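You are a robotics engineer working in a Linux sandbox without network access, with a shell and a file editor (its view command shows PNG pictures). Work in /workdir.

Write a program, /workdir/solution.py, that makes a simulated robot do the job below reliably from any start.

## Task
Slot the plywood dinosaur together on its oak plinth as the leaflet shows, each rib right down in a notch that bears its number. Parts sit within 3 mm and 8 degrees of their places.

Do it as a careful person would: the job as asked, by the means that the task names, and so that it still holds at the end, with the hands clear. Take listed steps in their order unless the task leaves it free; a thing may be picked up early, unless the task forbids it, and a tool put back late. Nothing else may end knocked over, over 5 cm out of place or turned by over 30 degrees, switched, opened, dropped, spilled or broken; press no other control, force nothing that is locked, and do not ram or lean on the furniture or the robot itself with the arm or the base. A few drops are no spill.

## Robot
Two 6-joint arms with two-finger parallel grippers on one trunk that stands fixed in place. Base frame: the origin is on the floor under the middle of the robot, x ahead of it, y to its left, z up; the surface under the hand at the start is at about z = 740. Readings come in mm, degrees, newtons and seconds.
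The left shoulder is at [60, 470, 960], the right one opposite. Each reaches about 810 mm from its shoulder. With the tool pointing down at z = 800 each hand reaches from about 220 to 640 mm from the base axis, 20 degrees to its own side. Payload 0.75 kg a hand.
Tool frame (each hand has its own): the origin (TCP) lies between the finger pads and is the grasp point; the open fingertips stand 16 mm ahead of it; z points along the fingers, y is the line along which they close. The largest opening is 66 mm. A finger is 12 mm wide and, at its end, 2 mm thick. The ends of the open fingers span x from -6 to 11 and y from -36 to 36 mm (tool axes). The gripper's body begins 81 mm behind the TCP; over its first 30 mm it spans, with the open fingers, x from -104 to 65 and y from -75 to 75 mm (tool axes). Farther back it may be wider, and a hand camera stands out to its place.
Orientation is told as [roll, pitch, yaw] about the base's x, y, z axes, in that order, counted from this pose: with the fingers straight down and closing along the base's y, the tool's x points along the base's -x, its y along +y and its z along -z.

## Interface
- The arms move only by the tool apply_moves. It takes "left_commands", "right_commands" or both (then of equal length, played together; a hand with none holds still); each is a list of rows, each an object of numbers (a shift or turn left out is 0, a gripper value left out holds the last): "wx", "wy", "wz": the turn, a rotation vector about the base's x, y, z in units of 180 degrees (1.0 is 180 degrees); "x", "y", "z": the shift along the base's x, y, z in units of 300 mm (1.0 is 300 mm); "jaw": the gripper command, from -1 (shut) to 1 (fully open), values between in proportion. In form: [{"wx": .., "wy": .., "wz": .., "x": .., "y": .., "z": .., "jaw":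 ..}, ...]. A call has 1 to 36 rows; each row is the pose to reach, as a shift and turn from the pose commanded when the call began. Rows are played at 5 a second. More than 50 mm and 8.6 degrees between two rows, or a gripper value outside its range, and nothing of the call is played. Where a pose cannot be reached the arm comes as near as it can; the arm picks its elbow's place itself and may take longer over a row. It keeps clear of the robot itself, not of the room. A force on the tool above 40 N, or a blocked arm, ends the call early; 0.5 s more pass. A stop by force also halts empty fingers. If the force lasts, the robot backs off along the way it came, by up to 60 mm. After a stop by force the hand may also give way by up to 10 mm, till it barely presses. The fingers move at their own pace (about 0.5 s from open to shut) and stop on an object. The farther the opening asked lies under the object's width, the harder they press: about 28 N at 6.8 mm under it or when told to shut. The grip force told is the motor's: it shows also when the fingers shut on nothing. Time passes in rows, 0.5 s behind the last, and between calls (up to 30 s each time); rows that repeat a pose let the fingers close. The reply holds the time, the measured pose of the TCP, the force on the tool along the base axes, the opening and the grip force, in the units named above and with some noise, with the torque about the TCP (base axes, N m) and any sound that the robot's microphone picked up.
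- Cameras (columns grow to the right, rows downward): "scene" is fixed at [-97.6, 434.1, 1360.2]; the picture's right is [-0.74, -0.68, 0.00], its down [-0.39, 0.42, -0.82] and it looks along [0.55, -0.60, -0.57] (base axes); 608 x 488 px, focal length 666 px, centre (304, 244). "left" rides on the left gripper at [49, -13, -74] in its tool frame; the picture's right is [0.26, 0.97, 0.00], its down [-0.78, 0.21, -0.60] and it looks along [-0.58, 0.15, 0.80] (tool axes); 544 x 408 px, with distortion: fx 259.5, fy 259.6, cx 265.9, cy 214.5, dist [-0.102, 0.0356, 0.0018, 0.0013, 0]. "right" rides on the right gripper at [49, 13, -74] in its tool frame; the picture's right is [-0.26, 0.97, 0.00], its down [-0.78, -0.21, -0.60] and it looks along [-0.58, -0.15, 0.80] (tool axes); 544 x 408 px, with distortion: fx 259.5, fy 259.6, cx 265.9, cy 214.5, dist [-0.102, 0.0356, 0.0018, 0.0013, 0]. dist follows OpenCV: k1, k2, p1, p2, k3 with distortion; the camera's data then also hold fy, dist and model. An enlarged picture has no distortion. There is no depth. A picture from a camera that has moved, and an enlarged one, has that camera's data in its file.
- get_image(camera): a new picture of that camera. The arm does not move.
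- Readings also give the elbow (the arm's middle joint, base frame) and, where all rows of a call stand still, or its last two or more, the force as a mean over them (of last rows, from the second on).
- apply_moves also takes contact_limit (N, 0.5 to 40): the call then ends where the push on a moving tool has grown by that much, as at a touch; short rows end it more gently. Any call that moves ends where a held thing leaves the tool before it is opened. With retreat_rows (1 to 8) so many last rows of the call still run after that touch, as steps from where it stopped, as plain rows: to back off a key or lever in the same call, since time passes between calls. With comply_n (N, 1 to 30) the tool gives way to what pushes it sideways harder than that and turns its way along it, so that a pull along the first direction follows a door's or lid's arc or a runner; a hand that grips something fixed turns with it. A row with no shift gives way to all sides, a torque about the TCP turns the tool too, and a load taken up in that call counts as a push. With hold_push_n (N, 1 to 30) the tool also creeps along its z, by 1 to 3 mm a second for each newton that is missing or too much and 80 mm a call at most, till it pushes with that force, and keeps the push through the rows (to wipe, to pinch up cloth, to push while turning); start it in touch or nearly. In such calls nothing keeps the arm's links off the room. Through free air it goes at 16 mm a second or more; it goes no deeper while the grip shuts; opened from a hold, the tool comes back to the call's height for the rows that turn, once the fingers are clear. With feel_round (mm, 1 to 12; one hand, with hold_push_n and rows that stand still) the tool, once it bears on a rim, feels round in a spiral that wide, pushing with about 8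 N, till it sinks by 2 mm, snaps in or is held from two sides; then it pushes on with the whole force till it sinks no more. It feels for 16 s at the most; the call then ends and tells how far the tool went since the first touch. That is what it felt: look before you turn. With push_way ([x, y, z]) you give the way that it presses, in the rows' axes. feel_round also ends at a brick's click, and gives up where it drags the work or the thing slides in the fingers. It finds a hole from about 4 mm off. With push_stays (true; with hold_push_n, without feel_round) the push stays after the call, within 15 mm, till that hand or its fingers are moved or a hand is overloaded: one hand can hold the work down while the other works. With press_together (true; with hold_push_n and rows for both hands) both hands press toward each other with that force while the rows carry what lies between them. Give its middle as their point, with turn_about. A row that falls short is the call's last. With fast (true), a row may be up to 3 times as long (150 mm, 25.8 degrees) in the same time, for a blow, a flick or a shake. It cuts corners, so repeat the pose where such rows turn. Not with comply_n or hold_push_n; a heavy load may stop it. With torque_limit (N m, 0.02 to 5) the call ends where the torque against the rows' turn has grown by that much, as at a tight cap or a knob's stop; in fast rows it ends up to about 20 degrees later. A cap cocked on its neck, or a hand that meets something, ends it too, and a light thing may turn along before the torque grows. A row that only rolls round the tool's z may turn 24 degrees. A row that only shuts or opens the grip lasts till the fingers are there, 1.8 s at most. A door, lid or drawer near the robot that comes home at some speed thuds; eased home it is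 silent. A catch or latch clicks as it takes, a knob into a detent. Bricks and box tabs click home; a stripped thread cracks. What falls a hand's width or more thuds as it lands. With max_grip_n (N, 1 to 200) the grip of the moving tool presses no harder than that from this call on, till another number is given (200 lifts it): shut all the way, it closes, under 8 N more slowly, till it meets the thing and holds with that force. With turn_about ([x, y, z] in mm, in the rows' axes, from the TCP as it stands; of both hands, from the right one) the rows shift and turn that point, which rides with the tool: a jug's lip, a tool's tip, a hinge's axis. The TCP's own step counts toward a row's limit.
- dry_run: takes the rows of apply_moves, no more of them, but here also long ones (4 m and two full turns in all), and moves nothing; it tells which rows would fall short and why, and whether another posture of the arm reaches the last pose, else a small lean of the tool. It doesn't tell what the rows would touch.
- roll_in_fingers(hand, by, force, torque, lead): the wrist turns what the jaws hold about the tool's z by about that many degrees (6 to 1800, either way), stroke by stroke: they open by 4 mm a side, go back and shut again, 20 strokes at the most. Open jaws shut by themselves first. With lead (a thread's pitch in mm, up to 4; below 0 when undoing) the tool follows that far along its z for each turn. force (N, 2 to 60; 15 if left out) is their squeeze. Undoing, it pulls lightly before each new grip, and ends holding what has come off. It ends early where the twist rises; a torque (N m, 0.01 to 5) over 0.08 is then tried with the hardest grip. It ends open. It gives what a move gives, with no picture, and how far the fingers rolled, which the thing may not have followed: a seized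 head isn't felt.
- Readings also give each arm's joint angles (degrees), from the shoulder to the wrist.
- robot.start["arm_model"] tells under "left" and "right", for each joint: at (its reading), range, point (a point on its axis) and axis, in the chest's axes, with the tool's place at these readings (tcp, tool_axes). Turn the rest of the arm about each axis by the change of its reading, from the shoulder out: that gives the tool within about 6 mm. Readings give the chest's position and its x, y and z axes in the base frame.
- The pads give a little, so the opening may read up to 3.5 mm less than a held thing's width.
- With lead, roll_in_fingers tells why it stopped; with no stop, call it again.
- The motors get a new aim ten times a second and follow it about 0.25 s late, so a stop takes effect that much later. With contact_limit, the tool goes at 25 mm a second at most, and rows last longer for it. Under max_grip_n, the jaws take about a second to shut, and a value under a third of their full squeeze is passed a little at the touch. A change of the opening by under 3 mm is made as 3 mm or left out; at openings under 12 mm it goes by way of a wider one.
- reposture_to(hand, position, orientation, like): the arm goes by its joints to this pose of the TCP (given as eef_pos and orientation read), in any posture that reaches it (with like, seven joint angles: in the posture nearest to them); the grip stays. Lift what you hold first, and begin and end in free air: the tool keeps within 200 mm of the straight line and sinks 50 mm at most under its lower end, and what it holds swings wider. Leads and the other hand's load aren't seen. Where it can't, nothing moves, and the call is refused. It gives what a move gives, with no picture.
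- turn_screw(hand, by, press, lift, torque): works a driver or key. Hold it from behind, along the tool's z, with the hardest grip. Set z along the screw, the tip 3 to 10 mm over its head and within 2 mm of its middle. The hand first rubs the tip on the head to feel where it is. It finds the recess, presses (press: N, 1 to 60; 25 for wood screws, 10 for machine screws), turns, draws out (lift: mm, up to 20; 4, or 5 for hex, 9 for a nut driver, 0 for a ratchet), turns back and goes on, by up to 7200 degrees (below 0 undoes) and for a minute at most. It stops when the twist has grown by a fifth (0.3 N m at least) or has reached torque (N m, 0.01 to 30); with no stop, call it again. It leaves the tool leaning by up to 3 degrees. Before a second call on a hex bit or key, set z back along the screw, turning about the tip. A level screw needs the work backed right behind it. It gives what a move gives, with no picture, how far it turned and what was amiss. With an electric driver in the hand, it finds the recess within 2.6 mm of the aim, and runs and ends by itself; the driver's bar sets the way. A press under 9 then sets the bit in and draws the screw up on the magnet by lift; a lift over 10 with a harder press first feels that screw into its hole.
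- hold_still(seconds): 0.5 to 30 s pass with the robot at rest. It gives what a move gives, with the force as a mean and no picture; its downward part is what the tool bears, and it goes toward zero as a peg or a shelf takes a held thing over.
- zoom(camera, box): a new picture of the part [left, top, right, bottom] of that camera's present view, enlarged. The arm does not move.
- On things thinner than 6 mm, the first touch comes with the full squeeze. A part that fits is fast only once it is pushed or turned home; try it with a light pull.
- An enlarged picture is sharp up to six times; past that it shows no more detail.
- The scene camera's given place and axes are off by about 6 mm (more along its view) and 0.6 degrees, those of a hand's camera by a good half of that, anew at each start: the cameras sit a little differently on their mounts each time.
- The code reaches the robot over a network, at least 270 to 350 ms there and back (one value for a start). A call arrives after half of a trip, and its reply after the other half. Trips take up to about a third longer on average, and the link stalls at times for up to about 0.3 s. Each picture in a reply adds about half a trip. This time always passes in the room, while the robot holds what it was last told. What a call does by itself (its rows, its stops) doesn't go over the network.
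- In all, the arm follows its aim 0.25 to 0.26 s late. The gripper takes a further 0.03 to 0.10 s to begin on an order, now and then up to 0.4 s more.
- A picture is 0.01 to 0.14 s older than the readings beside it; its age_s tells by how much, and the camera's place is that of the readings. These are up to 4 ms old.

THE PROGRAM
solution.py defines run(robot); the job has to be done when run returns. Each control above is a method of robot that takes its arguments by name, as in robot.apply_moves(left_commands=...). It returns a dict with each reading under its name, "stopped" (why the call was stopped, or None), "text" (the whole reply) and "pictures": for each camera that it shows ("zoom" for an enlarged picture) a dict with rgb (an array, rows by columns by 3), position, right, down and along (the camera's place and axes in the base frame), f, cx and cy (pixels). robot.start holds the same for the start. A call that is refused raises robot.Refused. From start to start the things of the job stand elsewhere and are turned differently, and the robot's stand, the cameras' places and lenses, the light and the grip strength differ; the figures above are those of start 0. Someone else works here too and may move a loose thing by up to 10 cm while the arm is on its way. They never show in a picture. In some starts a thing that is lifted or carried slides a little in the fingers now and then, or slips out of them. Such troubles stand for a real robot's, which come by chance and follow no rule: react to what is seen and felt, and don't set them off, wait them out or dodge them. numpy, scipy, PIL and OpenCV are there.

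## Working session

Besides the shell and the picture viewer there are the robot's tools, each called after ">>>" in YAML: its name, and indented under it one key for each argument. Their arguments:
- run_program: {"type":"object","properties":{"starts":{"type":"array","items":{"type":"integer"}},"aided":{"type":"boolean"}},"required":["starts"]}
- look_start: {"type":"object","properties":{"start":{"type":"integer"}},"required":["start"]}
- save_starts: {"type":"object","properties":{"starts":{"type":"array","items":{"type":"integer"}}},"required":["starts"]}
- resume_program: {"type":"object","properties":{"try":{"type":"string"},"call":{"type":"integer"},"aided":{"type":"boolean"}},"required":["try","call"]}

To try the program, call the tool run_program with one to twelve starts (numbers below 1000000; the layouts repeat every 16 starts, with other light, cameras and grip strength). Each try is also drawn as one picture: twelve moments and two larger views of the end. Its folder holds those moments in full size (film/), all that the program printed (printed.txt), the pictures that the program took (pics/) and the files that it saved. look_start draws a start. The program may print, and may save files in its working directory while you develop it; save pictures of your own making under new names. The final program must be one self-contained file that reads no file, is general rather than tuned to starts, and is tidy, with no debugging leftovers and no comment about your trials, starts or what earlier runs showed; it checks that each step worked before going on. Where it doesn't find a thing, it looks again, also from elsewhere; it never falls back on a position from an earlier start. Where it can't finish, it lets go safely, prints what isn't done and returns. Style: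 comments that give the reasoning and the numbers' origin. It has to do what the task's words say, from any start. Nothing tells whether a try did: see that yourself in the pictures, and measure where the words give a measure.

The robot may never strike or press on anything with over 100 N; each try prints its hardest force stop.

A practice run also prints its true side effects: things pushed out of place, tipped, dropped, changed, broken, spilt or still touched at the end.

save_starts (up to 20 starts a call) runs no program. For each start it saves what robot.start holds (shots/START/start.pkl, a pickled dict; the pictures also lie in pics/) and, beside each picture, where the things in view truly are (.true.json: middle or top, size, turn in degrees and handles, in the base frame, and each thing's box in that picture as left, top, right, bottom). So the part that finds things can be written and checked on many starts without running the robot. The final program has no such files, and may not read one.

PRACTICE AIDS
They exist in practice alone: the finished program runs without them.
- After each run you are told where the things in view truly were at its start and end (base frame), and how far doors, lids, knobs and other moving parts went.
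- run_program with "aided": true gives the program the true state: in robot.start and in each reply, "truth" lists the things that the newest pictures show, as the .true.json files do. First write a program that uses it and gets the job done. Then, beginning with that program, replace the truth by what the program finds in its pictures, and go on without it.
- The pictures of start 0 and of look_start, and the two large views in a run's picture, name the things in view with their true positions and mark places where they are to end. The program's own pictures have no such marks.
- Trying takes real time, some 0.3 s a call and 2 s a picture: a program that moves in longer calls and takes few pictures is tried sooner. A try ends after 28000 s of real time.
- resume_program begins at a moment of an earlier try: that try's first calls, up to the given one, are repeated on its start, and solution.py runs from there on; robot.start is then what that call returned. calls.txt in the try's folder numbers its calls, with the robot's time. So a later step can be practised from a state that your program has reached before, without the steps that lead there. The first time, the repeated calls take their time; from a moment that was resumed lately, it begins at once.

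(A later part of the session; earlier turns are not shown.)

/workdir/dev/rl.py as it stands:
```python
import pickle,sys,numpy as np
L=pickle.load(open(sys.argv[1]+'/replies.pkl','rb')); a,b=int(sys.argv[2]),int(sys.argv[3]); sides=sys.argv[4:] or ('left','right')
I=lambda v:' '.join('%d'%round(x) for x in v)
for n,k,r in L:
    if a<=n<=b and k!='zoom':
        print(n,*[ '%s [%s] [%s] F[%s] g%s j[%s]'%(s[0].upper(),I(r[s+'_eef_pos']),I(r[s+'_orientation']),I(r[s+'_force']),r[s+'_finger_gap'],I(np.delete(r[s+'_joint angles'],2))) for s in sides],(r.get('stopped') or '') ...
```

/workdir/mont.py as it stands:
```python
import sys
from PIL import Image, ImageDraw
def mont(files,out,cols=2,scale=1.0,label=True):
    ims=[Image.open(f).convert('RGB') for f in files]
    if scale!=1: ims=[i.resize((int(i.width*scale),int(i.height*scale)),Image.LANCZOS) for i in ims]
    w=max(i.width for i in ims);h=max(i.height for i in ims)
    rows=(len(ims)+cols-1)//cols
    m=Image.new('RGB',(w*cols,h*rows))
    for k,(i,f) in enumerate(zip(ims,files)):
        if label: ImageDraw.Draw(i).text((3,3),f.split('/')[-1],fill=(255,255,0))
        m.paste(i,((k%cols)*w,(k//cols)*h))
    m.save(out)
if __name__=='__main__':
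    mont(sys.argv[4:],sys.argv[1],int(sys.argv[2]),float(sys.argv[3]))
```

>>> run_program:
  starts: [2,4,6,9]
  aided: true

```text
start 2: the program ran to its end; ended at 379 s after 137 calls; force stops 0; side effects: none; picture: runs/048_start2/film.png
truly, at the start (base frame, mm): oak plinth middle [381.0, -328.0, 751.0], turned 108.0 degrees; leg frame middle [585.0, 5.0, 796.0], turned 0.0 degrees; leg frame middle [585.0, -645.0, 796.0], turned 0.0 degrees; dinosaur backbone middle [565.0, -329.0, 785.0], turned -90.0 degrees; size one rib middle [375.0, 5.0, 778.0], turned 0.0 degrees; size two rib middle [345.0, -645.0, 783.0], turned 0.0 degrees; size three rib middle [465.0, 5.0, 787.0], turned 0.0 degrees; size four rib middle [435.0, -645.0, 792.0], turned 0.0 degrees; size five rib middle [435.0, 5.0, 796.0], turned 0.0 degrees; size six rib middle [555.0, -645.0, 801.0], turned 0.0 degrees; size seven rib middle [525.0, 5.0, 805.0], turned 0.0 degrees; size seven rib middle [495.0, -645.0, 805.0], turned 0.0 degrees; size six rib middle [555.0, 5.0, 801.0], turned 0.0 degrees; size five rib middle [525.0, -645.0, 796.0], turned 0.0 degrees; size four rib middle [495.0, 5.0, 792.0], turned 0.0 degrees; size three rib middle [465.0, -645.0, 787.0], turned 0.0 degrees
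truly, at the end (base frame, mm): oak plinth middle [381.0, -328.0, 751.0], turned 108.0 degrees; leg frame middle [361.0, -265.0, 800.0], turned 108.0 degrees; leg frame middle [475.0, -312.0, 756.0], turned 18.0 degrees; dinosaur backbone middle [565.0, -329.0, 785.0], turned -90.0 degrees; size one rib middle [375.0, 5.0, 778.0], turned 0.0 degrees; size two rib middle [345.0, -645.0, 783.0], turned 0.0 degrees; size three rib middle [465.0, 5.0, 787.0], turned 0.0 degrees; size four rib middle [435.0, -645.0, 792.0], turned 0.0 degrees; size five rib middle [435.0, 5.0, 796.0], turned 0.0 degrees; size six rib middle [555.0, -645.0, 801.0], turned 0.0 degrees; size seven rib middle [525.0, 5.0, 805.0], turned 0.0 degrees; size seven rib middle [495.0, -645.0, 805.0], turned 0.0 degrees; size six rib middle [555.0, 5.0, 801.0], turned 0.0 degrees; size five rib middle [525.0, -645.0, 796.0], turned 0.0 degrees; size four rib middle [495.0, 5.0, 792.0], turned 0.0 degrees; size three rib middle [465.0, -645.0, 787.0], turned 0.0 degrees
.X real 448

start 4: the program crashed; ended at 1092 s after 418 calls; force stops 0; side effects: none; picture: runs/048_start4/film.png
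truly, at the start (base frame, mm): oak plinth middle [398.0, -185.0, 751.0], turned 80.0 degrees; leg frame middle [535.0, 55.0, 796.0], turned 0.0 degrees; leg frame middle [535.0, -595.0, 796.0], turned 0.0 degrees; dinosaur backbone middle [515.0, -279.0, 785.0], turned -90.0 degrees; size one rib middle [325.0, 55.0, 778.0], turned 0.0 degrees; size two rib middle [295.0, -595.0, 783.0], turned 0.0 degrees; size three rib middle [415.0, 55.0, 787.0], turned 0.0 degrees; size four rib middle [385.0, -595.0, 792.0], turned 0.0 degrees; size five rib middle [385.0, 55.0, 796.0], turned 0.0 degrees; size six rib middle [505.0, -595.0, 801.0], turned 0.0 degrees; size seven rib middle [475.0, 55.0, 805.0], turned 0.0 degrees; size seven rib middle [445.0, -595.0, 805.0], turned 0.0 degrees; size six rib middle [505.0, 55.0, 801.0], turned 0.0 degrees; size five rib middle [475.0, -595.0, 796.0], turned 0.0 degrees; size four rib middle [445.0, 55.0, 792.0], turned 0.0 degrees; size three rib middle [415.0, -595.0, 787.0], turned 0.0 degrees
truly, at the end (base frame, mm): oak plinth middle [398.0, -185.0, 751.0], turned 80.0 degrees; leg frame middle [410.0, -120.0, 800.0], turned 80.0 degrees; leg frame middle [386.0, -250.0, 800.0], turned 80.0 degrees; dinosaur backbone middle [400.0, -175.0, 843.0], turned 80.0 degrees; size one rib middle [425.0, -41.0, 845.0], turned -100.0 degrees; size two rib middle [295.0, -595.0, 783.0], turned 0.0 degrees; size three rib middle [335.0, -87.0, 754.0], turned -2.0 degrees; size four rib middle [385.0, -595.0, 792.0], turned 0.0 degrees; size five rib middle [385.0, 55.0, 796.0], turned 0.0 degrees; size six rib middle [505.0, -595.0, 801.0], turned 0.0 degrees; size seven rib middle [489.0, -73.0, 761.0], turned 170.0 degrees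; size seven rib middle [445.0, -595.0, 805.0], turned 0.0 degrees; size six rib middle [520.0, 3.0, 761.0], turned 57.0 degrees; size five rib middle [475.0, -595.0, 796.0], turned 0.0 degrees; size four rib middle [314.0, -16.0, 754.0], turned 93.0 degrees; size two rib middle [355.0, 70.0, 783.0], turned 0.0 degrees
Traceback (most recent call last):
  File "solution.py", line 1996, in run
    try: b.insist(b.fill,seat); res.append('+' if len(dropped)>n else '.')
         ~~~~~~~~^^^^^^^^^^^^^
  File "solution.py", line 1848, in insist
    raise trouble
  File "solution.py", line 1842, in insist
    self.recover(trouble)
    ~~~~~~~~~~~~^^^^^^^^^
  File "solution.py", line 1827, in recover
    self.inspect(self.holder())
    ~~~~~~~~~~~~^^^^^^^^^^^^^^^
  File "solution.py", line 1646, in inspect
    self.travel(other, station, 66, room=10)
    ~~~~~~~~~~~^^^^^^^^^^^^^^^^^^^^^^^^^^^^^
  File "solution.py", line 1062, in travel
    arm.move(*way, gap=gap)
    ~~~~~~~~^^^^^^^^^^^^^^^
  File "solution.py", line 898, in move
    *path, last, end = self.angles, *self.plan(goals, pace)
                                     ~~~~~~~~~^^^^^^^^^^^^^
  File "solution.py", line 849, in plan
    raise Trouble(f"the {self.side} arm cannot reach {pose[:3, 3].round()}")
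<run_path>.Trouble: the right arm cannot reach [ 110. -356. 1044.]

During handling of the above exception, another exception occurred:

Traceback (most recent call last):
  File "solution.py", line 2000, in run
    if a.held: b.put_down(a)
               ~~~~~~~~~~^^^
  File "solution.py", line 1872, in put_down
    self.travel(arm, shift(z=20) @ pose)
    ~~~~~~~~~~~^^^^^^^^^^^^^^^^^^^^^^^^^
  File "solution.py", line 1062, in travel
    arm.move(*way, gap=gap)
    ~~~~~~~~^^^^^^^^^^^^^^^
  File "solution.py", line 899, in move
    self.follow([*path, last][1:] + [last + share * (end - last) for share in (.6, .9, 1)], gap)
    ~~~~~~~~~~~^^^^^^^^^^^^^^^^^^^^^^^^^^^^^^^^^^^^^^^^^^^^^^^^^^^^^^^^^^^^^^^^^^^^^^^^^^^^^^^^^
  File "solution.py", line 1990, in follow
    print('DROP',p.name,s.side,corners_of([p]).mean(0).round(),'at',robot.n); p.hang_on(None); s.send([s.aim]*4,20); s.send([s.aim]*3,0); raise Lost(p,'test drop')
                                                                                                                                          ^^^^^^^^^^^^^^^^^^^^^^^^^
<run_path>.Lost: test drop

start 6: the program ran to its end; ended at 294 s after 96 calls; force stops 0; side effects: none; picture: runs/048_start6/film.png
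truly, at the start (base frame, mm): oak plinth middle [371.0, -173.0, 751.0], turned 101.0 degrees; leg frame middle [535.0, 155.0, 796.0], turned 0.0 degrees; leg frame middle [535.0, -495.0, 796.0], turned 0.0 degrees; dinosaur backbone middle [515.0, -179.0, 785.0], turned -90.0 degrees; size one rib middle [325.0, 155.0, 778.0], turned 0.0 degrees; size two rib middle [295.0, -495.0, 783.0], turned 0.0 degrees; size three rib middle [415.0, 155.0, 787.0], turned 0.0 degrees; size four rib middle [385.0, -495.0, 792.0], turned 0.0 degrees; size five rib middle [385.0, 155.0, 796.0], turned 0.0 degrees; size six rib middle [505.0, -495.0, 801.0], turned 0.0 degrees; size seven rib middle [475.0, 155.0, 805.0], turned 0.0 degrees; size seven rib middle [445.0, -495.0, 805.0], turned 0.0 degrees; size six rib middle [505.0, 155.0, 801.0], turned 0.0 degrees; size five rib middle [475.0, -495.0, 796.0], turned 0.0 degrees; size four rib middle [445.0, 155.0, 792.0], turned 0.0 degrees; size three rib middle [415.0, -495.0, 787.0], turned 0.0 degrees
truly, at the end (base frame, mm): oak plinth middle [371.0, -173.0, 751.0], turned 101.0 degrees; leg frame middle [476.0, 313.0, 743.0], turned -72.0 degrees; leg frame middle [535.0, -495.0, 796.0], turned 0.0 degrees; dinosaur backbone middle [515.0, -179.0, 785.0], turned -90.0 degrees; size one rib middle [325.0, 155.0, 778.0], turned 0.0 degrees; size two rib middle [295.0, -495.0, 783.0], turned 0.0 degrees; size three rib middle [415.0, 155.0, 787.0], turned 0.0 degrees; size four rib middle [385.0, -495.0, 792.0], turned 0.0 degrees; size five rib middle [385.0, 155.0, 796.0], turned 0.0 degrees; size six rib middle [505.0, -495.0, 801.0], turned 0.0 degrees; size seven rib middle [475.0, 155.0, 805.0], turned 0.0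 degrees; size seven rib middle [445.0, -495.0, 805.0], turned 0.0 degrees; size six rib middle [505.0, 155.0, 801.0], turned 0.0 degrees; size five rib middle [475.0, -495.0, 796.0], turned 0.0 degrees; size four rib middle [445.0, 155.0, 792.0], turned 0.0 degrees; size three rib middle [415.0, -495.0, 787.0], turned 0.0 degrees
X real 348

start 9: the program ran to its end; ended at 846 s after 313 calls; force stops 0; side effects: none; picture: runs/048_start9/film.png
truly, at the start (base frame, mm): oak plinth middle [464.0, -330.0, 751.0], turned 76.0 degrees; leg frame middle [635.0, 55.0, 796.0], turned 0.0 degrees; leg frame middle [635.0, -595.0, 796.0], turned 0.0 degrees; dinosaur backbone middle [615.0, -279.0, 785.0], turned -90.0 degrees; size one rib middle [425.0, 55.0, 778.0], turned 0.0 degrees; size two rib middle [395.0, -595.0, 783.0], turned 0.0 degrees; size three rib middle [515.0, 55.0, 787.0], turned 0.0 degrees; size four rib middle [485.0, -595.0, 792.0], turned 0.0 degrees; size five rib middle [485.0, 55.0, 796.0], turned 0.0 degrees; size six rib middle [605.0, -595.0, 801.0], turned 0.0 degrees; size seven rib middle [575.0, 55.0, 805.0], turned 0.0 degrees; size seven rib middle [545.0, -595.0, 805.0], turned 0.0 degrees; size six rib middle [605.0, 55.0, 801.0], turned 0.0 degrees; size five rib middle [575.0, -595.0, 796.0], turned 0.0 degrees; size four rib middle [545.0, 55.0, 792.0], turned 0.0 degrees; size three rib middle [515.0, -595.0, 787.0], turned 0.0 degrees
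truly, at the end (base frame, mm): oak plinth middle [464.0, -330.0, 751.0], turned 76.0 degrees; leg frame middle [480.0, -267.0, 800.0], turned -104.0 degrees; leg frame middle [448.0, -395.0, 800.0], turned -104.0 degrees; dinosaur backbone middle [320.0, -271.0, 743.0], turned -117.0 degrees; size two rib middle [395.0, -595.0, 783.0], turned 0.0 degrees; size three rib middle [515.0, 72.0, 787.0], turned 0.0 degrees; size four rib middle [485.0, -595.0, 792.0], turned 0.0 degrees; size five rib middle [485.0, 55.0, 796.0], turned 0.0 degrees; size six rib middle [605.0, -595.0, 801.0], turned 0.0 degrees; size seven rib middle [574.0, 57.0, 805.0], turned 0.0 degrees; size seven rib middle [545.0, -595.0, 805.0], turned 0.0 degrees; size six rib middle [605.0, 55.0, 801.0], turned 0.0 degrees; size five rib middle [575.0, -595.0, 796.0], turned 0.0 degrees; size four rib middle [545.0, 55.0, 792.0], turned 0.0 degrees; size three rib middle [515.0, -595.0, 787.0], turned 0.0 degrees; size two rib middle [455.0, 55.0, 783.0], turned 0.0 degrees
++X real 926
```

```bash
cd /workdir; for r in 2 6 9; do echo "#### $r"; grep -v '^ *File\|^    \|check_model\|weakest\|check_seat\|debt\|^  \[\|find S\|find_mount' runs/048_start$r/log.txt | sed -n '/DROP/,$p' | grep -v 'find_part' | cut -c1-130 | awk '!s[$0]++' | grep -v 'inspect |\|trouble at' | head -42; done
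```

```text
#### 2
DROP leg frame right [ 381. -397.  874.] at 105
Setback: test drop.
Setback: the right arm cannot reach [ 194. -284. 1029.].
Setback: the right arm cannot reach [ 193. -285. 1029.].
Setback: the right arm cannot reach [ 193. -286. 1029.].
Setback: the right arm cannot reach [ 194. -285. 1028.].
Setback: the right arm cannot reach [ 194. -285. 1027.].
Traceback (most recent call last):
<run_path>.Trouble: the right arm cannot reach [ 193. -286. 1029.]
saved fail at 137
#### 6
DROP leg frame left [536. 154. 964.] at 57
   !!  ['heard: thud']
Setback: test drop.
   !! 66 left hand out of reach, approached as far as the arm can row 19 (row 19: the arm can't take that pose from this posture; 
Setback: the left arm was stopped: row 19 (row 19: the arm can't take that pose from this posture; short by 6.0 mm and 1.0 degrees
   !! 71 left hand out of reach, approached as far as the arm can row 19 (row 19: the arm can't take that pose from this posture; 
   !! 76 left hand out of reach, approached as far as the arm can row 19 (row 19: the arm can't take that pose from this posture; 
   !! 81 left hand out of reach, approached as far as the arm can row 19 (row 19: the arm can't take that pose from this posture; 
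   !! 86 left hand out of reach, approached as far as the arm can row 19 (row 19: the arm can't take that pose from this posture; 
   !! 91 left hand out of reach, approached as far as the arm can row 19 (row 19: the arm can't take that pose from this posture; 
   !! 96 left hand out of reach, approached as far as the arm can row 19 (row 19: the arm can't take that pose from this posture; 
Traceback (most recent call last):
<run_path>.Stopped: the left arm was stopped: row 19 (row 19: the arm can't take that pose from this posture; short by 6.0 mm and 
saved fail at 96
#### 9
DROP leg frame left [517. -25. 957.] at 65
   !!  ['heard: thud']
Setback: test drop.
  lies [507.6 -35.4 751.1] [77.4 66.7 85.3] [563.4 -28.9 751.6]
 choose 9.134096686986085 171 15 of 541
 pick right 17.8 [508. -35. 751.] [29.9 -4.1 29.1] [ 52.3 -48.4  77.8]
  fit63@89 take S | leg frame d=[-0.   0.6 -0.6] [-0.2 -0.1 -0.1] sup 0.94/152
 5.9 1.3 take miss 18 [ 0.5 -1.2  0.7] take miss 18 [ 0.6 -1.3 -2. ]
  fit64@104 inspect S | leg frame d=[-0.1 -0.4  2.1] [-0.5 -0.1  1. ] sup 0.94/89
 hand over 10
  fit66@109 take S | leg frame d=[ 0.3  0.1 -0.7] [ 0.2 -0.1  0.2] sup 0.97/117
 2.4 1.1 take miss 14 [-0.5 -0.3  0.1] take miss 14 [-0.2  0.5  0.3]
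 hand over 0
  fit67@122 take S | leg frame d=[ 4.4 -1.3  0.5] [-1.  -2.3 -0.7] sup 0.94/126
 1.2 take miss 28 [ 0.  -0.3  0.2] take miss 28 [-0.6  1.1  0.2]
  fit69@134 inspect S | leg frame d=[-0.6 -0.1  0.4] [ 0.  -0.4 -0. ] sup 0.92/178
  fit71@137 insert | leg frame d=[-0.  -0.  -0.1] [-0.   0.  -0.1] sup 0.92/85
  sits 0.5 mm 0.2 deg
saved 1 at 148 t 388.6
=== seat 1 leg frame
 choose 1.311940464913782 3 8 of 25
 pick right 6.0 [ 642. -592.  745.] [ 0.  0. 77.] [-178.5    0.    23.5]
  fit75@150 take S | leg frame d=[-0.8 -0.1 -0. ] [-0.  -0.   0.1] sup 0.95/108
 2.5 0.6 take miss 32 [0.5 0.1 0.9] take miss 32 [ 0.6 -0.2 -0.1]
DROP leg frame right [ 551. -504.  946.] at 161
  lies [ 484.5 -439.6  868.8] [ -10.5 -147.    53. ] [ 461.1 -472.3  829.6]
  lies [ 377.4 -216.   749.1] [82.7  5.  26. ] [ 395.8 -268.5  756.9]
 choose 9.032711950814168 194 35 of 541
 pick right 17.0 [ 377. -216.  749.] [29. -6.  6.] [ 69.3 -69.3  69.3]
  fit89@201 take S | leg frame d=[ 0.7  0.6 -0.1] [ 0.1 -0.1  0.1] sup 0.97/136
 3.4 1.4 1.6 1.2 take miss 18 [-0.3 -0.2  0.4] take miss 18 [ 0.3  0.1 -0.1]
  fit90@218 inspect S | leg frame d=[ 0.1 -0.1  0.5] [-0.  -0.8  0.4] sup 0.90/93
   !! 220 the left wrist leant on something, up to 4 N 
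   !! 221 the left wrist leant on something, up to 16 N 
  fit92@222 take S | leg frame d=[-0.2  0.3  0.3] [-0.   0.1  0.1] sup 0.91/74
   !! 223 the left forearm leant on something, up to 9 N 
 10.3 1.8 1.1 take miss 14 [-0.6  0.3 -0.1] take miss 14 [-0.6 -0.  -0.2]
  fit93@236 take S | leg frame d=[ 6.7 -1.1  1.7] [-1.  -3.7 -0.6] sup 0.96/120
 0.8 take miss 28 [ 1.2  0.3 -0.5] take miss 28 [-0.4  0.2  0.2]
  fit95@248 inspect S | leg frame d=[-0.7  0.   0.3] [ 0.  -0.3 -0. ] sup 0.99/167
  fit97@250 insert | leg frame d=[ 0.1 -0.  -0.1] [ 0.  0. -0.] sup 0.90/87
  sits 0.4 mm 0.2 deg
```

```bash
cd /workdir; python3 mont.py /tmp/m.png 4 .6 $(for r in 2 4 6 9; do ls runs/048_start$r/film/11*; done)
```

```text
(no output)
```

View /tmp/m.png

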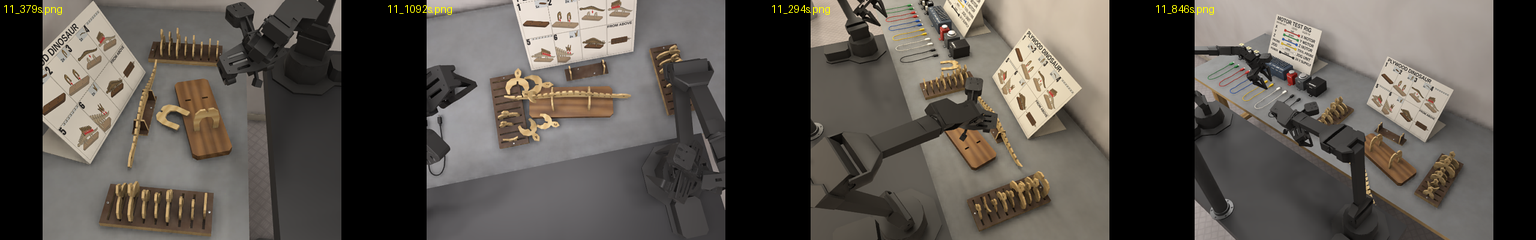

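```bash
cd /workdir; f(){ grep -v '^ *File\|^    \|check_model\|weakest\|check_seat\|debt\|^  \[\|find S\|find_mount\|inspect |\|trouble at\|take miss\|insert |\|thud\|test drop\|Traceback' | cut -c1-120 | awk '!s[$0]++'; }; echo "## 9"; sed -n '/=== seat 2/,$p' runs/048_start9/log.txt | f | head -24; echo "## 4";  sed -n '/DROP backbone/,$p' runs/048_start4/log.txt | f | awk '/=== seat 3/{x=1} !(x&&/find_part/)' | head -75; python3 dev/rl.py runs/048_start9 218 224
```

```text
## 9
=== seat 2 backbone
 choose 1.0603073792140947 3 4 of 17
 pick right 6.0 [ 619. -267.  745.] [ 0.  0. 50.] [-177.3    0.    31.3]
  fit101@263 take S | backbone d=[-0.7 -0.2 -0. ] [-0.1 -0.2  0.1] sup 0.92/132
  fit103@278 inspect S | backbone d=[ 0.1  0.1 -8.9] [0.  0.8 0.1] sup 0.89/426
Setback: the backbone has slid too far in the fingers.
DROP backbone right [ 466. -351.  975.] at 279
  fit105@291 find_part S | backbone d=[ 2.6 -1.3 -0.7] [ 2.4 -0.2  0.1] sup 0.62/188 0.54/215 0.66/373
  fit106@291 find_part S | backbone d=[ 4.7 -1.3  0.4] [-1.  -0.3  1.7] sup 0.34/179 0.16/220 0.51/367
  fit107@291 find_part S | backbone d=[ 6.5 -4.6 -2.9] [-21.6  -0.8   0.1] sup 0.70/181 0.82/209 0.77/394
  fit108@291 find_part S | backbone d=[ 4.5  3.3 -3.4] [17.1 -0.3  1.6] sup 0.25/195 0.50/281 0.62/390
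Setback: the right arm cannot reach [ 134. -247. 1001.].
Setback: the right arm cannot reach [ 110. -232. 1026.].
Setback: the right arm cannot reach [ 111. -232. 1027.].
Setback: the right arm cannot reach [ 111. -231. 1026.].
Setback: the right arm cannot reach [ 112. -232. 1026.].
<run_path>.Trouble: the right arm cannot reach [ 112. -232. 1026.]
saved fail at 313
## 4
DROP backbone right [ 418. -185.  931.] at 188
  fit88@200 find_part S | backbone d=[-4.2 -6.8  2.1] [-11.8  -1.3  -0.1] sup 0.56/330 0.69/393 0.60/287
  fit89@200 find_part S | backbone d=[-4.2  0.7  2.1] [ 2.7 -1.2 -0.6] sup 0.52/331 0.67/389 0.57/269
  fit90@200 find_part S | backbone d=[-0.6  2.1  2.6] [ 6.   0.  -0.8] sup 0.72/351 0.85/376 0.55/273
  fit91@200 find_part S | backbone d=[5.1 4.2 3.4] [6.  1.1 0.1] sup 0.30/346 0.58/386 0.34/270
  fit92@200 find_part S | backbone d=[6.4 0.2 0. ] [-2.1  1.5  0.2] sup 0.31/335 0.57/398 0.39/259
  fit93@208 find_part S | backbone d=[-0.2  0.1  0. ] [ 0.3  0.1 -0.1] sup 0.75/373 0.71/300 0.92/274 0.61/228
  lies [ 417.9 -183.3  821. ] [ 3.4 -3.9 80.4] [ 418.9 -177.8  864.4]
 choose -0.9965607803335015 1 125 of 503
 pick right 6.0 [ 418. -183.  821.] [ 0.  0. 50.] [-180.    0.    0.]
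  fit94@210 take S | backbone d=[ 0.3  0.2 -0.4] [ 0.1 -0.3  0. ] sup 0.86/130
  fit95@225 inspect S | backbone d=[ 1.2 -0.1  0.8] [ 0.   0.6 -0.1] sup 0.64/442
  fit97@225 inspect S | backbone d=[ 1.2 -0.1  0.8] [ 0.   0.6 -0.1] sup 0.65/442
  fit99@225 inspect S | backbone d=[ 1.2 -0.1  0.8] [ 0.   0.6 -0.1] sup 0.65/442
  fit101@225 inspect S | backbone d=[ 1.2 -0.1  0.8] [ 0.   0.6 -0.1] sup 0.64/442
  fit104@231 inspect S | backbone d=[-1.1  0.1 -0.2] [-0.   0.2  0.1] sup 0.66/441
  fit106@231 inspect S | backbone d=[-1.1  0.1 -0.2] [-0.   0.2  0.1] sup 0.66/441
  fit108@231 inspect S | backbone d=[-1.2  0.1 -0.2] [-0.   0.2  0.1] sup 0.66/441
  fit110@231 inspect S | backbone d=[-1.1  0.1 -0.2] [-0.   0.2  0.1] sup 0.66/441
  sits 0.1 mm 0.4 deg
saved 3 at 247 t 668.0
=== seat 3 rib 1
 choose -0.9396926207859062 0 11 of 29
 pick right 6.0 [329.  60. 746.] [ 0.  0. 47.] [  0. 160.   0.]
  fit116@250 take S | rib 1 d=[-0.4  0.3 -0.1] [-0.1 -0.  -0. ] sup 0.84/37
  fit118@267 inspect S | rib 1 d=[ 1.4 -0.1  0.3] [-0.  -0.4 -0. ] sup 1.00/47
DROP rib 1 right [429. -43. 883.] at 269
   !! 280 right hand out of reach, approached as far as the arm can row 2 (row 2: joint 1 at its end (1 is at the should
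Setback: the right arm was stopped: row 2 (row 2: joint 1 at its end (1 is at the shoulder); short by 3.0 mm and 8.0 deg
   !! 282 right hand out of reach, approached as far as the arm can row 3 (row 3: joint 1 at its end (1 is at the should
Setback: the right arm was stopped: row 3 (row 3: joint 1 at its end (1 is at the shoulder); short by 4.0 mm and 8.0 deg
Setback: the right arm cannot reach [ 111. -356. 1043.].
Setback: the right arm cannot reach [ 111. -356. 1044.].
Setback: the right arm cannot reach [ 110. -356. 1044.].
<run_path>.Trouble: the right arm cannot reach [ 110. -356. 1044.]
saved fail at 287
=== seat 4 rib 2
 choose 1.2697064946798742 2 7 of 29
 pick right 6.0 [359.  60. 746.] [ 0.  0. 56.] [  0. 145.   0.]
saved fail at 294
=== seat 5 rib 3
 choose 4.657979856674332 13 9 of 29
 pick left 6.0 [419.  60. 746.] [14. -0. 31.] [-147.4    0.   103.2]
  fit120@296 take S | rib 3 d=[-0.4  0.5 -0.1] [-0.1  0.   0.1] sup 0.63/41
 hand over 0
saved fail at 307
=== seat 6 rib 4
 choose 3.393302108802413 0 6 of 29
 pick right 6.0 [449.  61. 746.] [ 0.  0. 74.] [  0. 160.   0.]
saved fail at 319
=== seat 7 rib 5
 choose -0.9396926207859062 0 12 of 29
 pick right 6.0 [389.  60. 746.] [ 0.  0. 83.] [  0. 160.   0.]
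saved fail at 326
=== seat 8 rib 6
 choose 4.5000000000000036 11 9 of 29
 pick left 6.0 [509.  61. 746.] [22.3 -0.  46. ] [-155.9    0.    90. ]
  fit121@328 take S | rib 6 d=[-0.3  0.5 -0.1] [ 0.1 -0.   0.1] sup 0.83/77
DROP rib 6 left [463.  16. 954.] at 340
saved fail at 351
=== seat 9 rib 7
 choose 4.5000000000000036 11 5 of 29
 pick left 6.0 [479.  61. 746.] [25.1 -0.  51. ] [-155.9    0.    90. ]
  fit122@353 take S | rib 7 d=[-0.5  0.8  0.3] [3.8 0.  0.2] sup 0.74/142
DROP rib 7 left [ 470.   37. 1094.] at 365
saved fail at 376
=== seat 10 rib 1
 choose 1.2870907042499171 3 5 of 29
 pick right 6.0 [ 366. -591.  746.] [ 0.  0. 47.] [-171.7    0.    54.1]
saved fail at 383
=== seat 11 rib 2
 choose -0.9396926207859074 0 12 of 29
 pick right 6.0 [ 306. -592.  746.] [ 0.  0. 56.] [  0. 160.   0.]
saved fail at 390
=== seat 12 rib 3
219  L [207 -154 947] [1 -56 -30] F[0 6 0] g65.6 j[90 45 59 -58 58 85]  R [482 -45 978] [-7 -42 69] F[-6 -4 -1] g16.7 j[41 25 81 21 35 -38]  
220  L [332 -14 908] [106 40 -90] F[-1 6 4] g19.7 j[80 51 91 -114 87 13]  R [483 -44 980] [-7 -42 69] F[-2 -4 0] g16.7 j[41 25 80 21 35 -38]  
221  L [376 -28 911] [108 40 -88] F[-2 5 4] g19.7 j[75 55 83 -117 84 10]  R [483 -44 980] [-7 -42 69] F[-2 -2 0] g16.7 j[41 25 80 21 35 -38]  
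223  L [413 -28 909] [107 41 -88] F[-2 6 3] g19.7 j[71 56 79 -120 80 9]  R [483 -43 980] [-7 -42 69] F[-3 -2 0] g16.7 j[41 25 80 21 35 -38]  
224  L [410 -31 916] [108 40 -87] F[-3 6 3] g19.7 j[71 56 78 -119 81 9]  R [483 -43 979] [-7 -42 69] F[-2 -2 0] g16.7 j[41 25 80 21 35 -38]  
```

```bash
cd /workdir; ls; wc -l src/*; cat build.sh; cat src/40_arm.py
```

```text
__pycache__
build.sh
dev
dump.py
mont.py
pics
runs
shots
solution.py
src
src_v1
src_v2
src_v3
src_v4
start0
tidy_043.py
   103 src/00_head.py
   132 src/10_solids.py
    84 src/20_kit.py
   315 src/30_vision.py
   343 src/40_arm.py
   284 src/50_bench.py
   640 src/60_job.py
  1901 total
#!/bin/bash
# ./build.sh [dev tail files]; without tails: the final program, with the #DEV lines left out
cd /workdir
if [ $# -eq 0 ]; then cat src/*.py | grep -v '#DEV' > solution.py; else cat src/*.py "$@" > solution.py; fi
python3 -m py_compile solution.py
# ---------------------------------------------------------------- the arms

DOWN = turn(y=180)   # fingers straight down, closing along y, the camera on the side of -x
JOINTS = [0, 1, 3, 4, 5, 6]   # the third of the seven readings is a dummy
HAND = 216.0         # from the wrist's centre to the fingertips
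# Upper arm and forearm add up to 606 mm. This much leaves the elbow bent by 22 degrees; nearer to
# straight, making up for sag and friction would ask for poses out of reach.
REACH = 595.0
UPPER_ARM, FOREARM = 306.0, 300.0
CRANK = np.radians(11.2)   # by this the upper arm stands ahead of the shoulder's reading


class Stopped(Trouble):
    """An arm has met with too much force, or could not go on."""


class Lost(Trouble):
    """A part has fallen; it is booked where it was last."""

    def __init__(self, part, text):
        super().__init__(text)
        self.part = part
        part.hang_on(None)


def pointing(yaw=0.0, lean=0.0):
    """The tool turned about the vertical, with its wrist leaning to the camera's side."""
    return turn(z=yaw) @ turn(y=-lean) @ DOWN


def leaned(pose, way, allowed):
    """The tool's pose, leaned about the fingertips till it points within an angle of a direction."""
    tip, axis = place(pose, (0, 0, TIP)), np.cross(pose[:3, 2], way)
    sine = np.linalg.norm(axis) + 1e-9
    excess = np.arctan2(sine, pose[:3, 2] @ way) - allowed
    return pose if excess < 0 else shift(*tip) @ twist([0, 0, 0, *axis * excess / sine]) @ shift(*-tip) @ pose


def drawn_in(pose, centre, radius):
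    """The tool's pose, leaned till the wrist is within a sphere."""
    way = place(pose, (0, 0, TIP)) - centre
    far = np.linalg.norm(way)
    return leaned(pose, way, np.arccos(np.clip((far ** 2 + HAND ** 2 - radius ** 2) / (2 * far * HAND), -1, 1)))


def direction(bearing, pitch):
    return np.array([np.sin(pitch) * np.cos(bearing), np.sin(pitch) * np.sin(bearing), np.cos(pitch)])


def wrist_of(pose):
    return place(pose, (0, 0, TIP - HAND))


def gripper_bodies(hand, gap):
    fingers = [Body(lump, shift(y=way * gap / 2) @ np.diag([1, way, 1, 1]), hand)
               for lump in FINGER for way in (1, -1)]
    return fingers + [Body(lump, np.eye(4), hand) for lump in GRIPPER]


def gripper_at(pose, gap):
    return gripper_bodies(Body(None, pose), gap)


def camera_pose(picture):
    return frame(picture["position"], [picture[axis] for axis in ("right", "down", "along")])


class Arm:
    """An arm that is told and tells true poses: it makes up for the errors of its readings and for friction."""

    def __init__(self, robot, side):
        self.robot, self.side, self.partner = robot, side, None
        self.way = 1 if side == "left" else -1
        start = robot.start
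        model, chest = start["arm_model"][side], frame(start["chest position"], start["chest axes"])
        self.zero, self.limits = np.radians(model["at"])[JOINTS], np.radians(model["range"])[JOINTS]
        self.pivots = place(chest, np.array(model["point"])[JOINTS])
        self.axes = np.array(model["axis"])[JOINTS] @ chest[:3, :3].T
        self.axes /= np.linalg.norm(self.axes, axis=1, keepdims=True)
        self.tool = chest @ frame(model["tcp"], model["tool_axes"])
        # The readings' errors: zeros of the joints, a twist of the base, a twist of the tool.
        self.errors = np.zeros(18)
        # Friction stops each joint short of its aim by its play, on the side toward which it was last
        # dragged. The sag is what the tool misses beyond that.
        self.play, self.dragged, self.sag = np.zeros((3, 6))
        self.lens = start["pictures"][side]
        self.held, self.shut, self.mount = None, False, np.eye(4)
        self.read(start)
        self.aim = self.reading
        self.mount = self.told_mount = inverse(self.reading) @ camera_pose(self.lens)
        self.rebuild()

    def chain(self, angles):
        """The tool's pose as it would be read at these joint angles, and its Jacobian."""
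        pose, pivots, axes = np.eye(4), [], []
        for pivot, axis, angle in zip(self.pivots, self.axes, angles - self.zero):
            pivots.append(place(pose, pivot))
            axes.append(pose[:3, :3] @ axis)
            joint = twist([0, 0, 0, *axis * angle])
            joint[:3, 3] = pivot - joint[:3, :3] @ pivot
            pose = pose @ joint
        pose = pose @ self.tool
        return pose, np.hstack([np.cross(axes, pose[:3, 3] - pivots), axes]).T

    def unchain(self, pose, angles):
        """The joint angles near the given ones at which pose would be read, or None."""
        scale = np.repeat([1, 200], 3)   # a turn counts as the way of the wrist, 200 mm behind the TCP
        for _ in range(40):
            reached, slopes = self.chain(angles)
            miss, slopes = step_to(pose, reached) * scale, slopes * scale[:, None]
            if np.abs(miss).max() < .01:
                return angles
            change = np.linalg.solve(slopes.T @ slopes + 4 * np.eye(6), slopes.T @ miss)
            angles = angles + change / max(1, np.abs(change).max() / .3)
        return None

    def true_pose(self, angles):
        return twist(self.errors[6:12]) @ self.chain(angles + self.errors[:6])[0] @ twist(self.errors[12:])

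    def posture(self, pose):
        """The bearing of the wrist from the shoulder, and how far upper arm and forearm are bent from
        upright. They are nearly alike in length, so each leaves the line to the wrist by the same angle."""
        way = wrist_of(pose) - self.pivots[1]
        bend = np.arccos(min(np.linalg.norm(way) / (UPPER_ARM + FOREARM), 1))
        pitch = np.arctan2(np.hypot(*way[:2]), way[2])
        return np.arctan2(way[1], way[0]), pitch - bend, pitch + bend

    def eased(self, pose):
        """The pose, leaned by as little as brings it within reach, with the shoulder 2 degrees
        and the wrist 5 degrees short of their limits."""
        base, limits = twist(self.errors[6:12]), self.limits[:, 1] + self.errors[:6]
        lowest = limits[1] + CRANK - np.radians(2)
        pose = drawn_in(inverse(base) @ pose, self.pivots[1], REACH)
        for _ in range(3):
            bearing, upper, fore = self.posture(pose)
            if upper > lowest:
                pose = drawn_in(pose, self.pivots[1] + UPPER_ARM * direction(bearing, lowest), FOREARM)
            pose = leaned(pose, direction(bearing, fore), limits[4] - np.radians(5))
        return base @ pose

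    def angles_for(self, pose):
        """Joint readings for a true pose (eased), with the elbow up and the wrist bent downward; or None."""
        bare = inverse(twist(self.errors[6:12])) @ self.eased(pose) @ inverse(twist(self.errors[12:]))
        (bearing, upper, fore), sense = self.posture(bare), np.sign(self.axes[0, 2])
        angles = np.r_[sense * bearing, upper - CRANK, fore - upper + CRANK, 0, 0, 0]
        wrist = (inverse(self.chain(angles)[0]) @ bare)[:3, :3]
        angles[3:] = (sense * np.arctan2(wrist[1, 2], wrist[0, 2]), np.arctan2(np.hypot(*wrist[:2, 2]), wrist[2, 2]),
                      sense * np.arctan2(wrist[2, 1], -wrist[2, 0]))
        angles = self.unchain(bare, angles)
        if angles is None:
            return None
        angles = angles - self.errors[:6]
        return angles if ((angles > self.limits[:, 0] + .02) & (angles < self.limits[:, 1] - .02)).all() else None

    def reaches(self, pose, ease=.01):
        """Whether the arm gets there, eased by so many degrees at most. A wrist that is bent by
        under 15 degrees does not count: small moves would swing it round."""
        if apart(self.eased(pose), pose)[1] > ease:
            return False
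        angles = self.angles_for(pose)
        return angles is not None and angles[4] > np.radians(15)

    def works_at(self, pose, ease=.01):
        """Whether the arm gets there, and from there straight up to 1050 mm, which clears the model."""
        return self.reaches(pose, ease) and self.reaches(shift(z=max(1050 - pose[2, 3], 0)) @ pose, ease + 30)

    def limb_at(self, pose, gap):
        """The gripper at a pose (eased), then the forearm and the upper arm."""
        pose = self.eased(pose)
        bearing, upper, fore = self.posture(pose)
        elbow = shift(*self.pivots[1] + UPPER_ARM * direction(bearing, upper)) @ turn(z=np.degrees(bearing))
        return gripper_at(pose, gap) + [Body(LIMB, elbow @ turn(y=pitch)) for pitch in np.degrees([fore, upper + np.pi])]

    def read(self, reply):
        reading = shift(*reply[f"{self.side}_eef_pos"])
        reading[:3, :3] = Rotation.from_euler("xyz", reply[f"{self.side}_orientation"], True).as_matrix()
        self.angles = np.radians(reply[f"{self.side}_joint angles"])[JOINTS]
        self.gap = reply[f"{self.side}_finger_gap"]
        self.note(reading @ DOWN)

    def note(self, reading):
        """Takes in the tool's pose, which is read more finely than the joints are."""
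        fine = self.unchain(reading, self.angles)
        self.reading, self.angles = reading, self.angles if fine is None else fine
        self.rebuild()

    def rebuild(self):
        """Sets up the gripper's bodies anew, so that earlier views keep theirs."""
        self.hand = Body(None, self.true_pose(self.angles))
        self.camera = Body(None, self.mount, self.hand)
        self.bodies = gripper_bodies(self.hand, self.gap)
        if self.held:
            self.held.parent = self.hand

    @property
    def pose(self):
        return self.hand.pose

    @property
    def tip(self):
        return place(self.pose, (0, 0, TIP))

    def bearing(self, point):
        """The direction from the shoulder to a point, in degrees."""
        x, y = np.subtract(point[:2], self.pivots[0, :2])
        return np.degrees(np.arctan2(y, x))

    def plan(self, goals, pace):
        """Joint angles along straight lines through the goals."""
        path, at = [], self.pose
        for goal in goals:
            for pose in line(at, goal, pace, 7):
                angles = self.angles_for(pose)
                if angles is None:
                    raise Trouble(f"the {self.side} arm cannot reach {pose[:3, 3].round()}")
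                path.append(angles)
            at = goal
        return path

    def send(self, aims, gap=None, **options):
        """Plays poses, given as the robot reads them, as rows."""
        poses = [pose for start, end in zip([self.aim, *aims], aims) for pose in line(start, end, 48, 8.4)]
        for first in range(0, len(poses), 36):
            rows = []
            for pose in poses[first:first + 36]:
                six = step_to(pose, self.aim) / np.repeat([300, np.pi], 3)
                rows.append(dict(zip(("x", "y", "z", "wx", "wy", "wz"), map(float, six))))
                if gap is not None:
                    rows[-1]["jaw"], self.shut = gap / 33 - 1, gap == 0
            reply = self.robot.apply_moves(**{f"{self.side}_commands": rows}, **options)
            self.aim = pose
            self.read(reply)
            self.partner.read(reply)
            # A call that is stopped or falls short leaves the robot's own aim where the arm is.
            stop = reply["stopped"] or next((text for name, text in reply.items() if "out of reach" in name), None)
            if stop:
                self.aim, self.dragged, self.sag = self.reading, np.zeros(6), np.zeros(6)
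            if self.held and self.gap < PLY / 2:
                part, self.held = self.held, None
                raise Lost(part, f"the {part.name} has slipped from the {self.side} hand")
            if stop:
                raise Stopped(f"the {self.side} arm was stopped: {stop}")

    def led(self, angles):
        """The aim that leaves the joints at these angles, but for the sag. The shoulder's
        friction grows with its load, and so with how far out the wrist is."""
        load = np.ones(6)
        load[1] = np.linalg.norm((wrist_of(self.chain(angles)[0]) - self.pivots[0])[:2]) / 500
        return angles + self.play * load * self.dragged

    def follow(self, path, gap=None):
        """Goes through joint angles. The aim of each joint leads by its play,
        so that joints which turn back start with the others."""
        aims = []
        for last, angles in zip([self.angles, *path], path):
            self.dragged = np.clip(self.dragged + (angles - last) / np.radians(.06), -1, 1)
            for point in ([angles] if aims else [last, angles]):
                aims.append(stepped(self.chain(self.led(point))[0], self.sag))
        self.send(aims, gap)

    def move(self, *goals, pace=40, gap=None, touching=False):
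        """Goes through true poses, pace mm a row, and eases off at the end so as not to overshoot.
        Unless something may be touched, what is left of the way corrects the sag."""
        *path, last, end = self.angles, *self.plan(goals, pace)
        self.follow([*path, last][1:] + [last + share * (end - last) for share in (.6, .9, 1)], gap)
        if not touching:
            self.expect(goals[-1])
            self.sag = step_to(self.aim, self.chain(self.led(self.angles))[0])

    def expect(self, goal):
        """Sag and friction leave the tool about a centimetre off; 30 mm or 10 degrees mean it is held up."""
        if np.any(np.greater(apart(self.eased(goal), self.pose), (30, 10))):
            raise Stopped(f"the {self.side} arm is held up on its way to {goal[:3, 3].round()}")

    def settle(self, goal, way, point, within):
        """Runs in along a short way till a point, given in the tool's frame, stops within so many mm
        of that line. Friction leaves a joint anywhere in its play unless it always comes from the same
        side, so every joint takes a run-up; then runs differ by only 0.7 mm, and each corrects the next."""
        end, start = (self.plan([pose], np.inf)[-1] for pose in (goal, shift(*np.negative(way)) @ goal))
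        run = np.copysign(np.maximum(np.abs(end - start), np.radians([.25, .6, .8, .4, .6, .4])), end - start)
        misses = []
        for gain in [.8] + [.5] * 9:
            self.follow([end - share * run for share in (1, 1, .75, .5, .25, 0, 0)])
            self.expect(goal)
            miss = place(self.eased(goal), point) - place(self.pose, point)
            print(" %.1f" % np.linalg.norm(miss), end="")  #DEV
            if np.linalg.norm(np.cross(miss, way)) < within * np.linalg.norm(way) and np.linalg.norm(miss) < 2:
                return
            self.sag += gain * step_to(self.chain(end)[0], self.reading)
            misses.append(np.linalg.norm(miss))
            if len(misses) > 2 and min(misses[-3:]) > 5:
                raise Stopped(f"something is in the {self.side} hand's way")

    def step(self, way):
        """Shifts the aim, 6 mm a row at most. While the arm goes on in the same direction, friction
        stays as it is and the tool follows within 0.5 mm, unless it meets something."""
        aims = line(self.aim, shift(*way) @ self.aim, 6, 1)
        self.send(aims + aims[-1:])

    def find_play(self):
        """Turns all joints forth and back in free air, and sees how far they lag."""
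        start, lags = self.angles, []
        for way in (-1, 1, -1):
            angles = start + way * np.radians([1, 2.5, -2.5, 1.5, 1.5, 1.5])
            self.send(line(self.aim, self.chain(angles)[0], 5, 2))
            lags.append(angles - self.angles)
        self.play, self.dragged = np.ones(6), np.ones(6)
        self.play = np.abs(lags[2] - lags[1]) / 2 / (self.led(start) - start)
        # Part of the lag fades at rest, most of all in the light joints. And too little lead
        # only leaves a joint short, while too much makes it turn back once more.
        self.play *= (.7, .9, .45, .6, .3, .5)
        self.dragged = np.sign(angles - start)
        self.sag = step_to(self.aim, self.chain(self.led(self.angles))[0])

    def grip(self, gap, force=200):
        """Sets the opening and the most that the fingers may press; the arm holds still meanwhile.
        The jolt of the pads on a part that cannot give way may stop the first call."""
        try:
            self.send([self.aim] * 3, gap, max_grip_n=force)
        except Stopped:
            self.send([self.aim] * 3, gap, max_grip_n=force)

    def box_around(self, points):
        """The part of the camera's picture that shows the points, in the picture's own shape."""
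        lens, size = self.lens, np.array(self.lens["rgb"].shape[1::-1], float)
        local = place(inverse(self.camera.pose), points)
        flat = np.clip(local[:, :2] / np.maximum(local[:, 2:], 20), -1.3, 1.3)
        square = (flat ** 2).sum(1, keepdims=True)
        bent = flat * (1 + lens["dist"][0] * square + lens["dist"][1] * square ** 2)
        pixels = np.clip(bent * lens["f"] + (lens["cx"], lens["cy"]), 0, size)
        span = size * np.clip((np.ptp(pixels, axis=0) / size).max() + .08, 1 / 6, 1)
        corner = np.clip((pixels.min(0) + pixels.max(0) - span) / 2, 0, size - span)
        return [*corner, *(corner + span)]

    def looking_at(self, point, height, yaw, lean):
        """The tool's pose, at a height, that has a point amid the picture's half that the fingers leave free."""
        pose = shift(z=height) @ pointing(yaw, lean)
        camera = pose @ self.mount
        sight = camera[:3, :3] @ (0, -.36, .93)
        seen = camera[:3, 3] + sight * (point[2] - camera[2, 3]) / sight[2]
        return shift(*(point - seen)) @ pose
```

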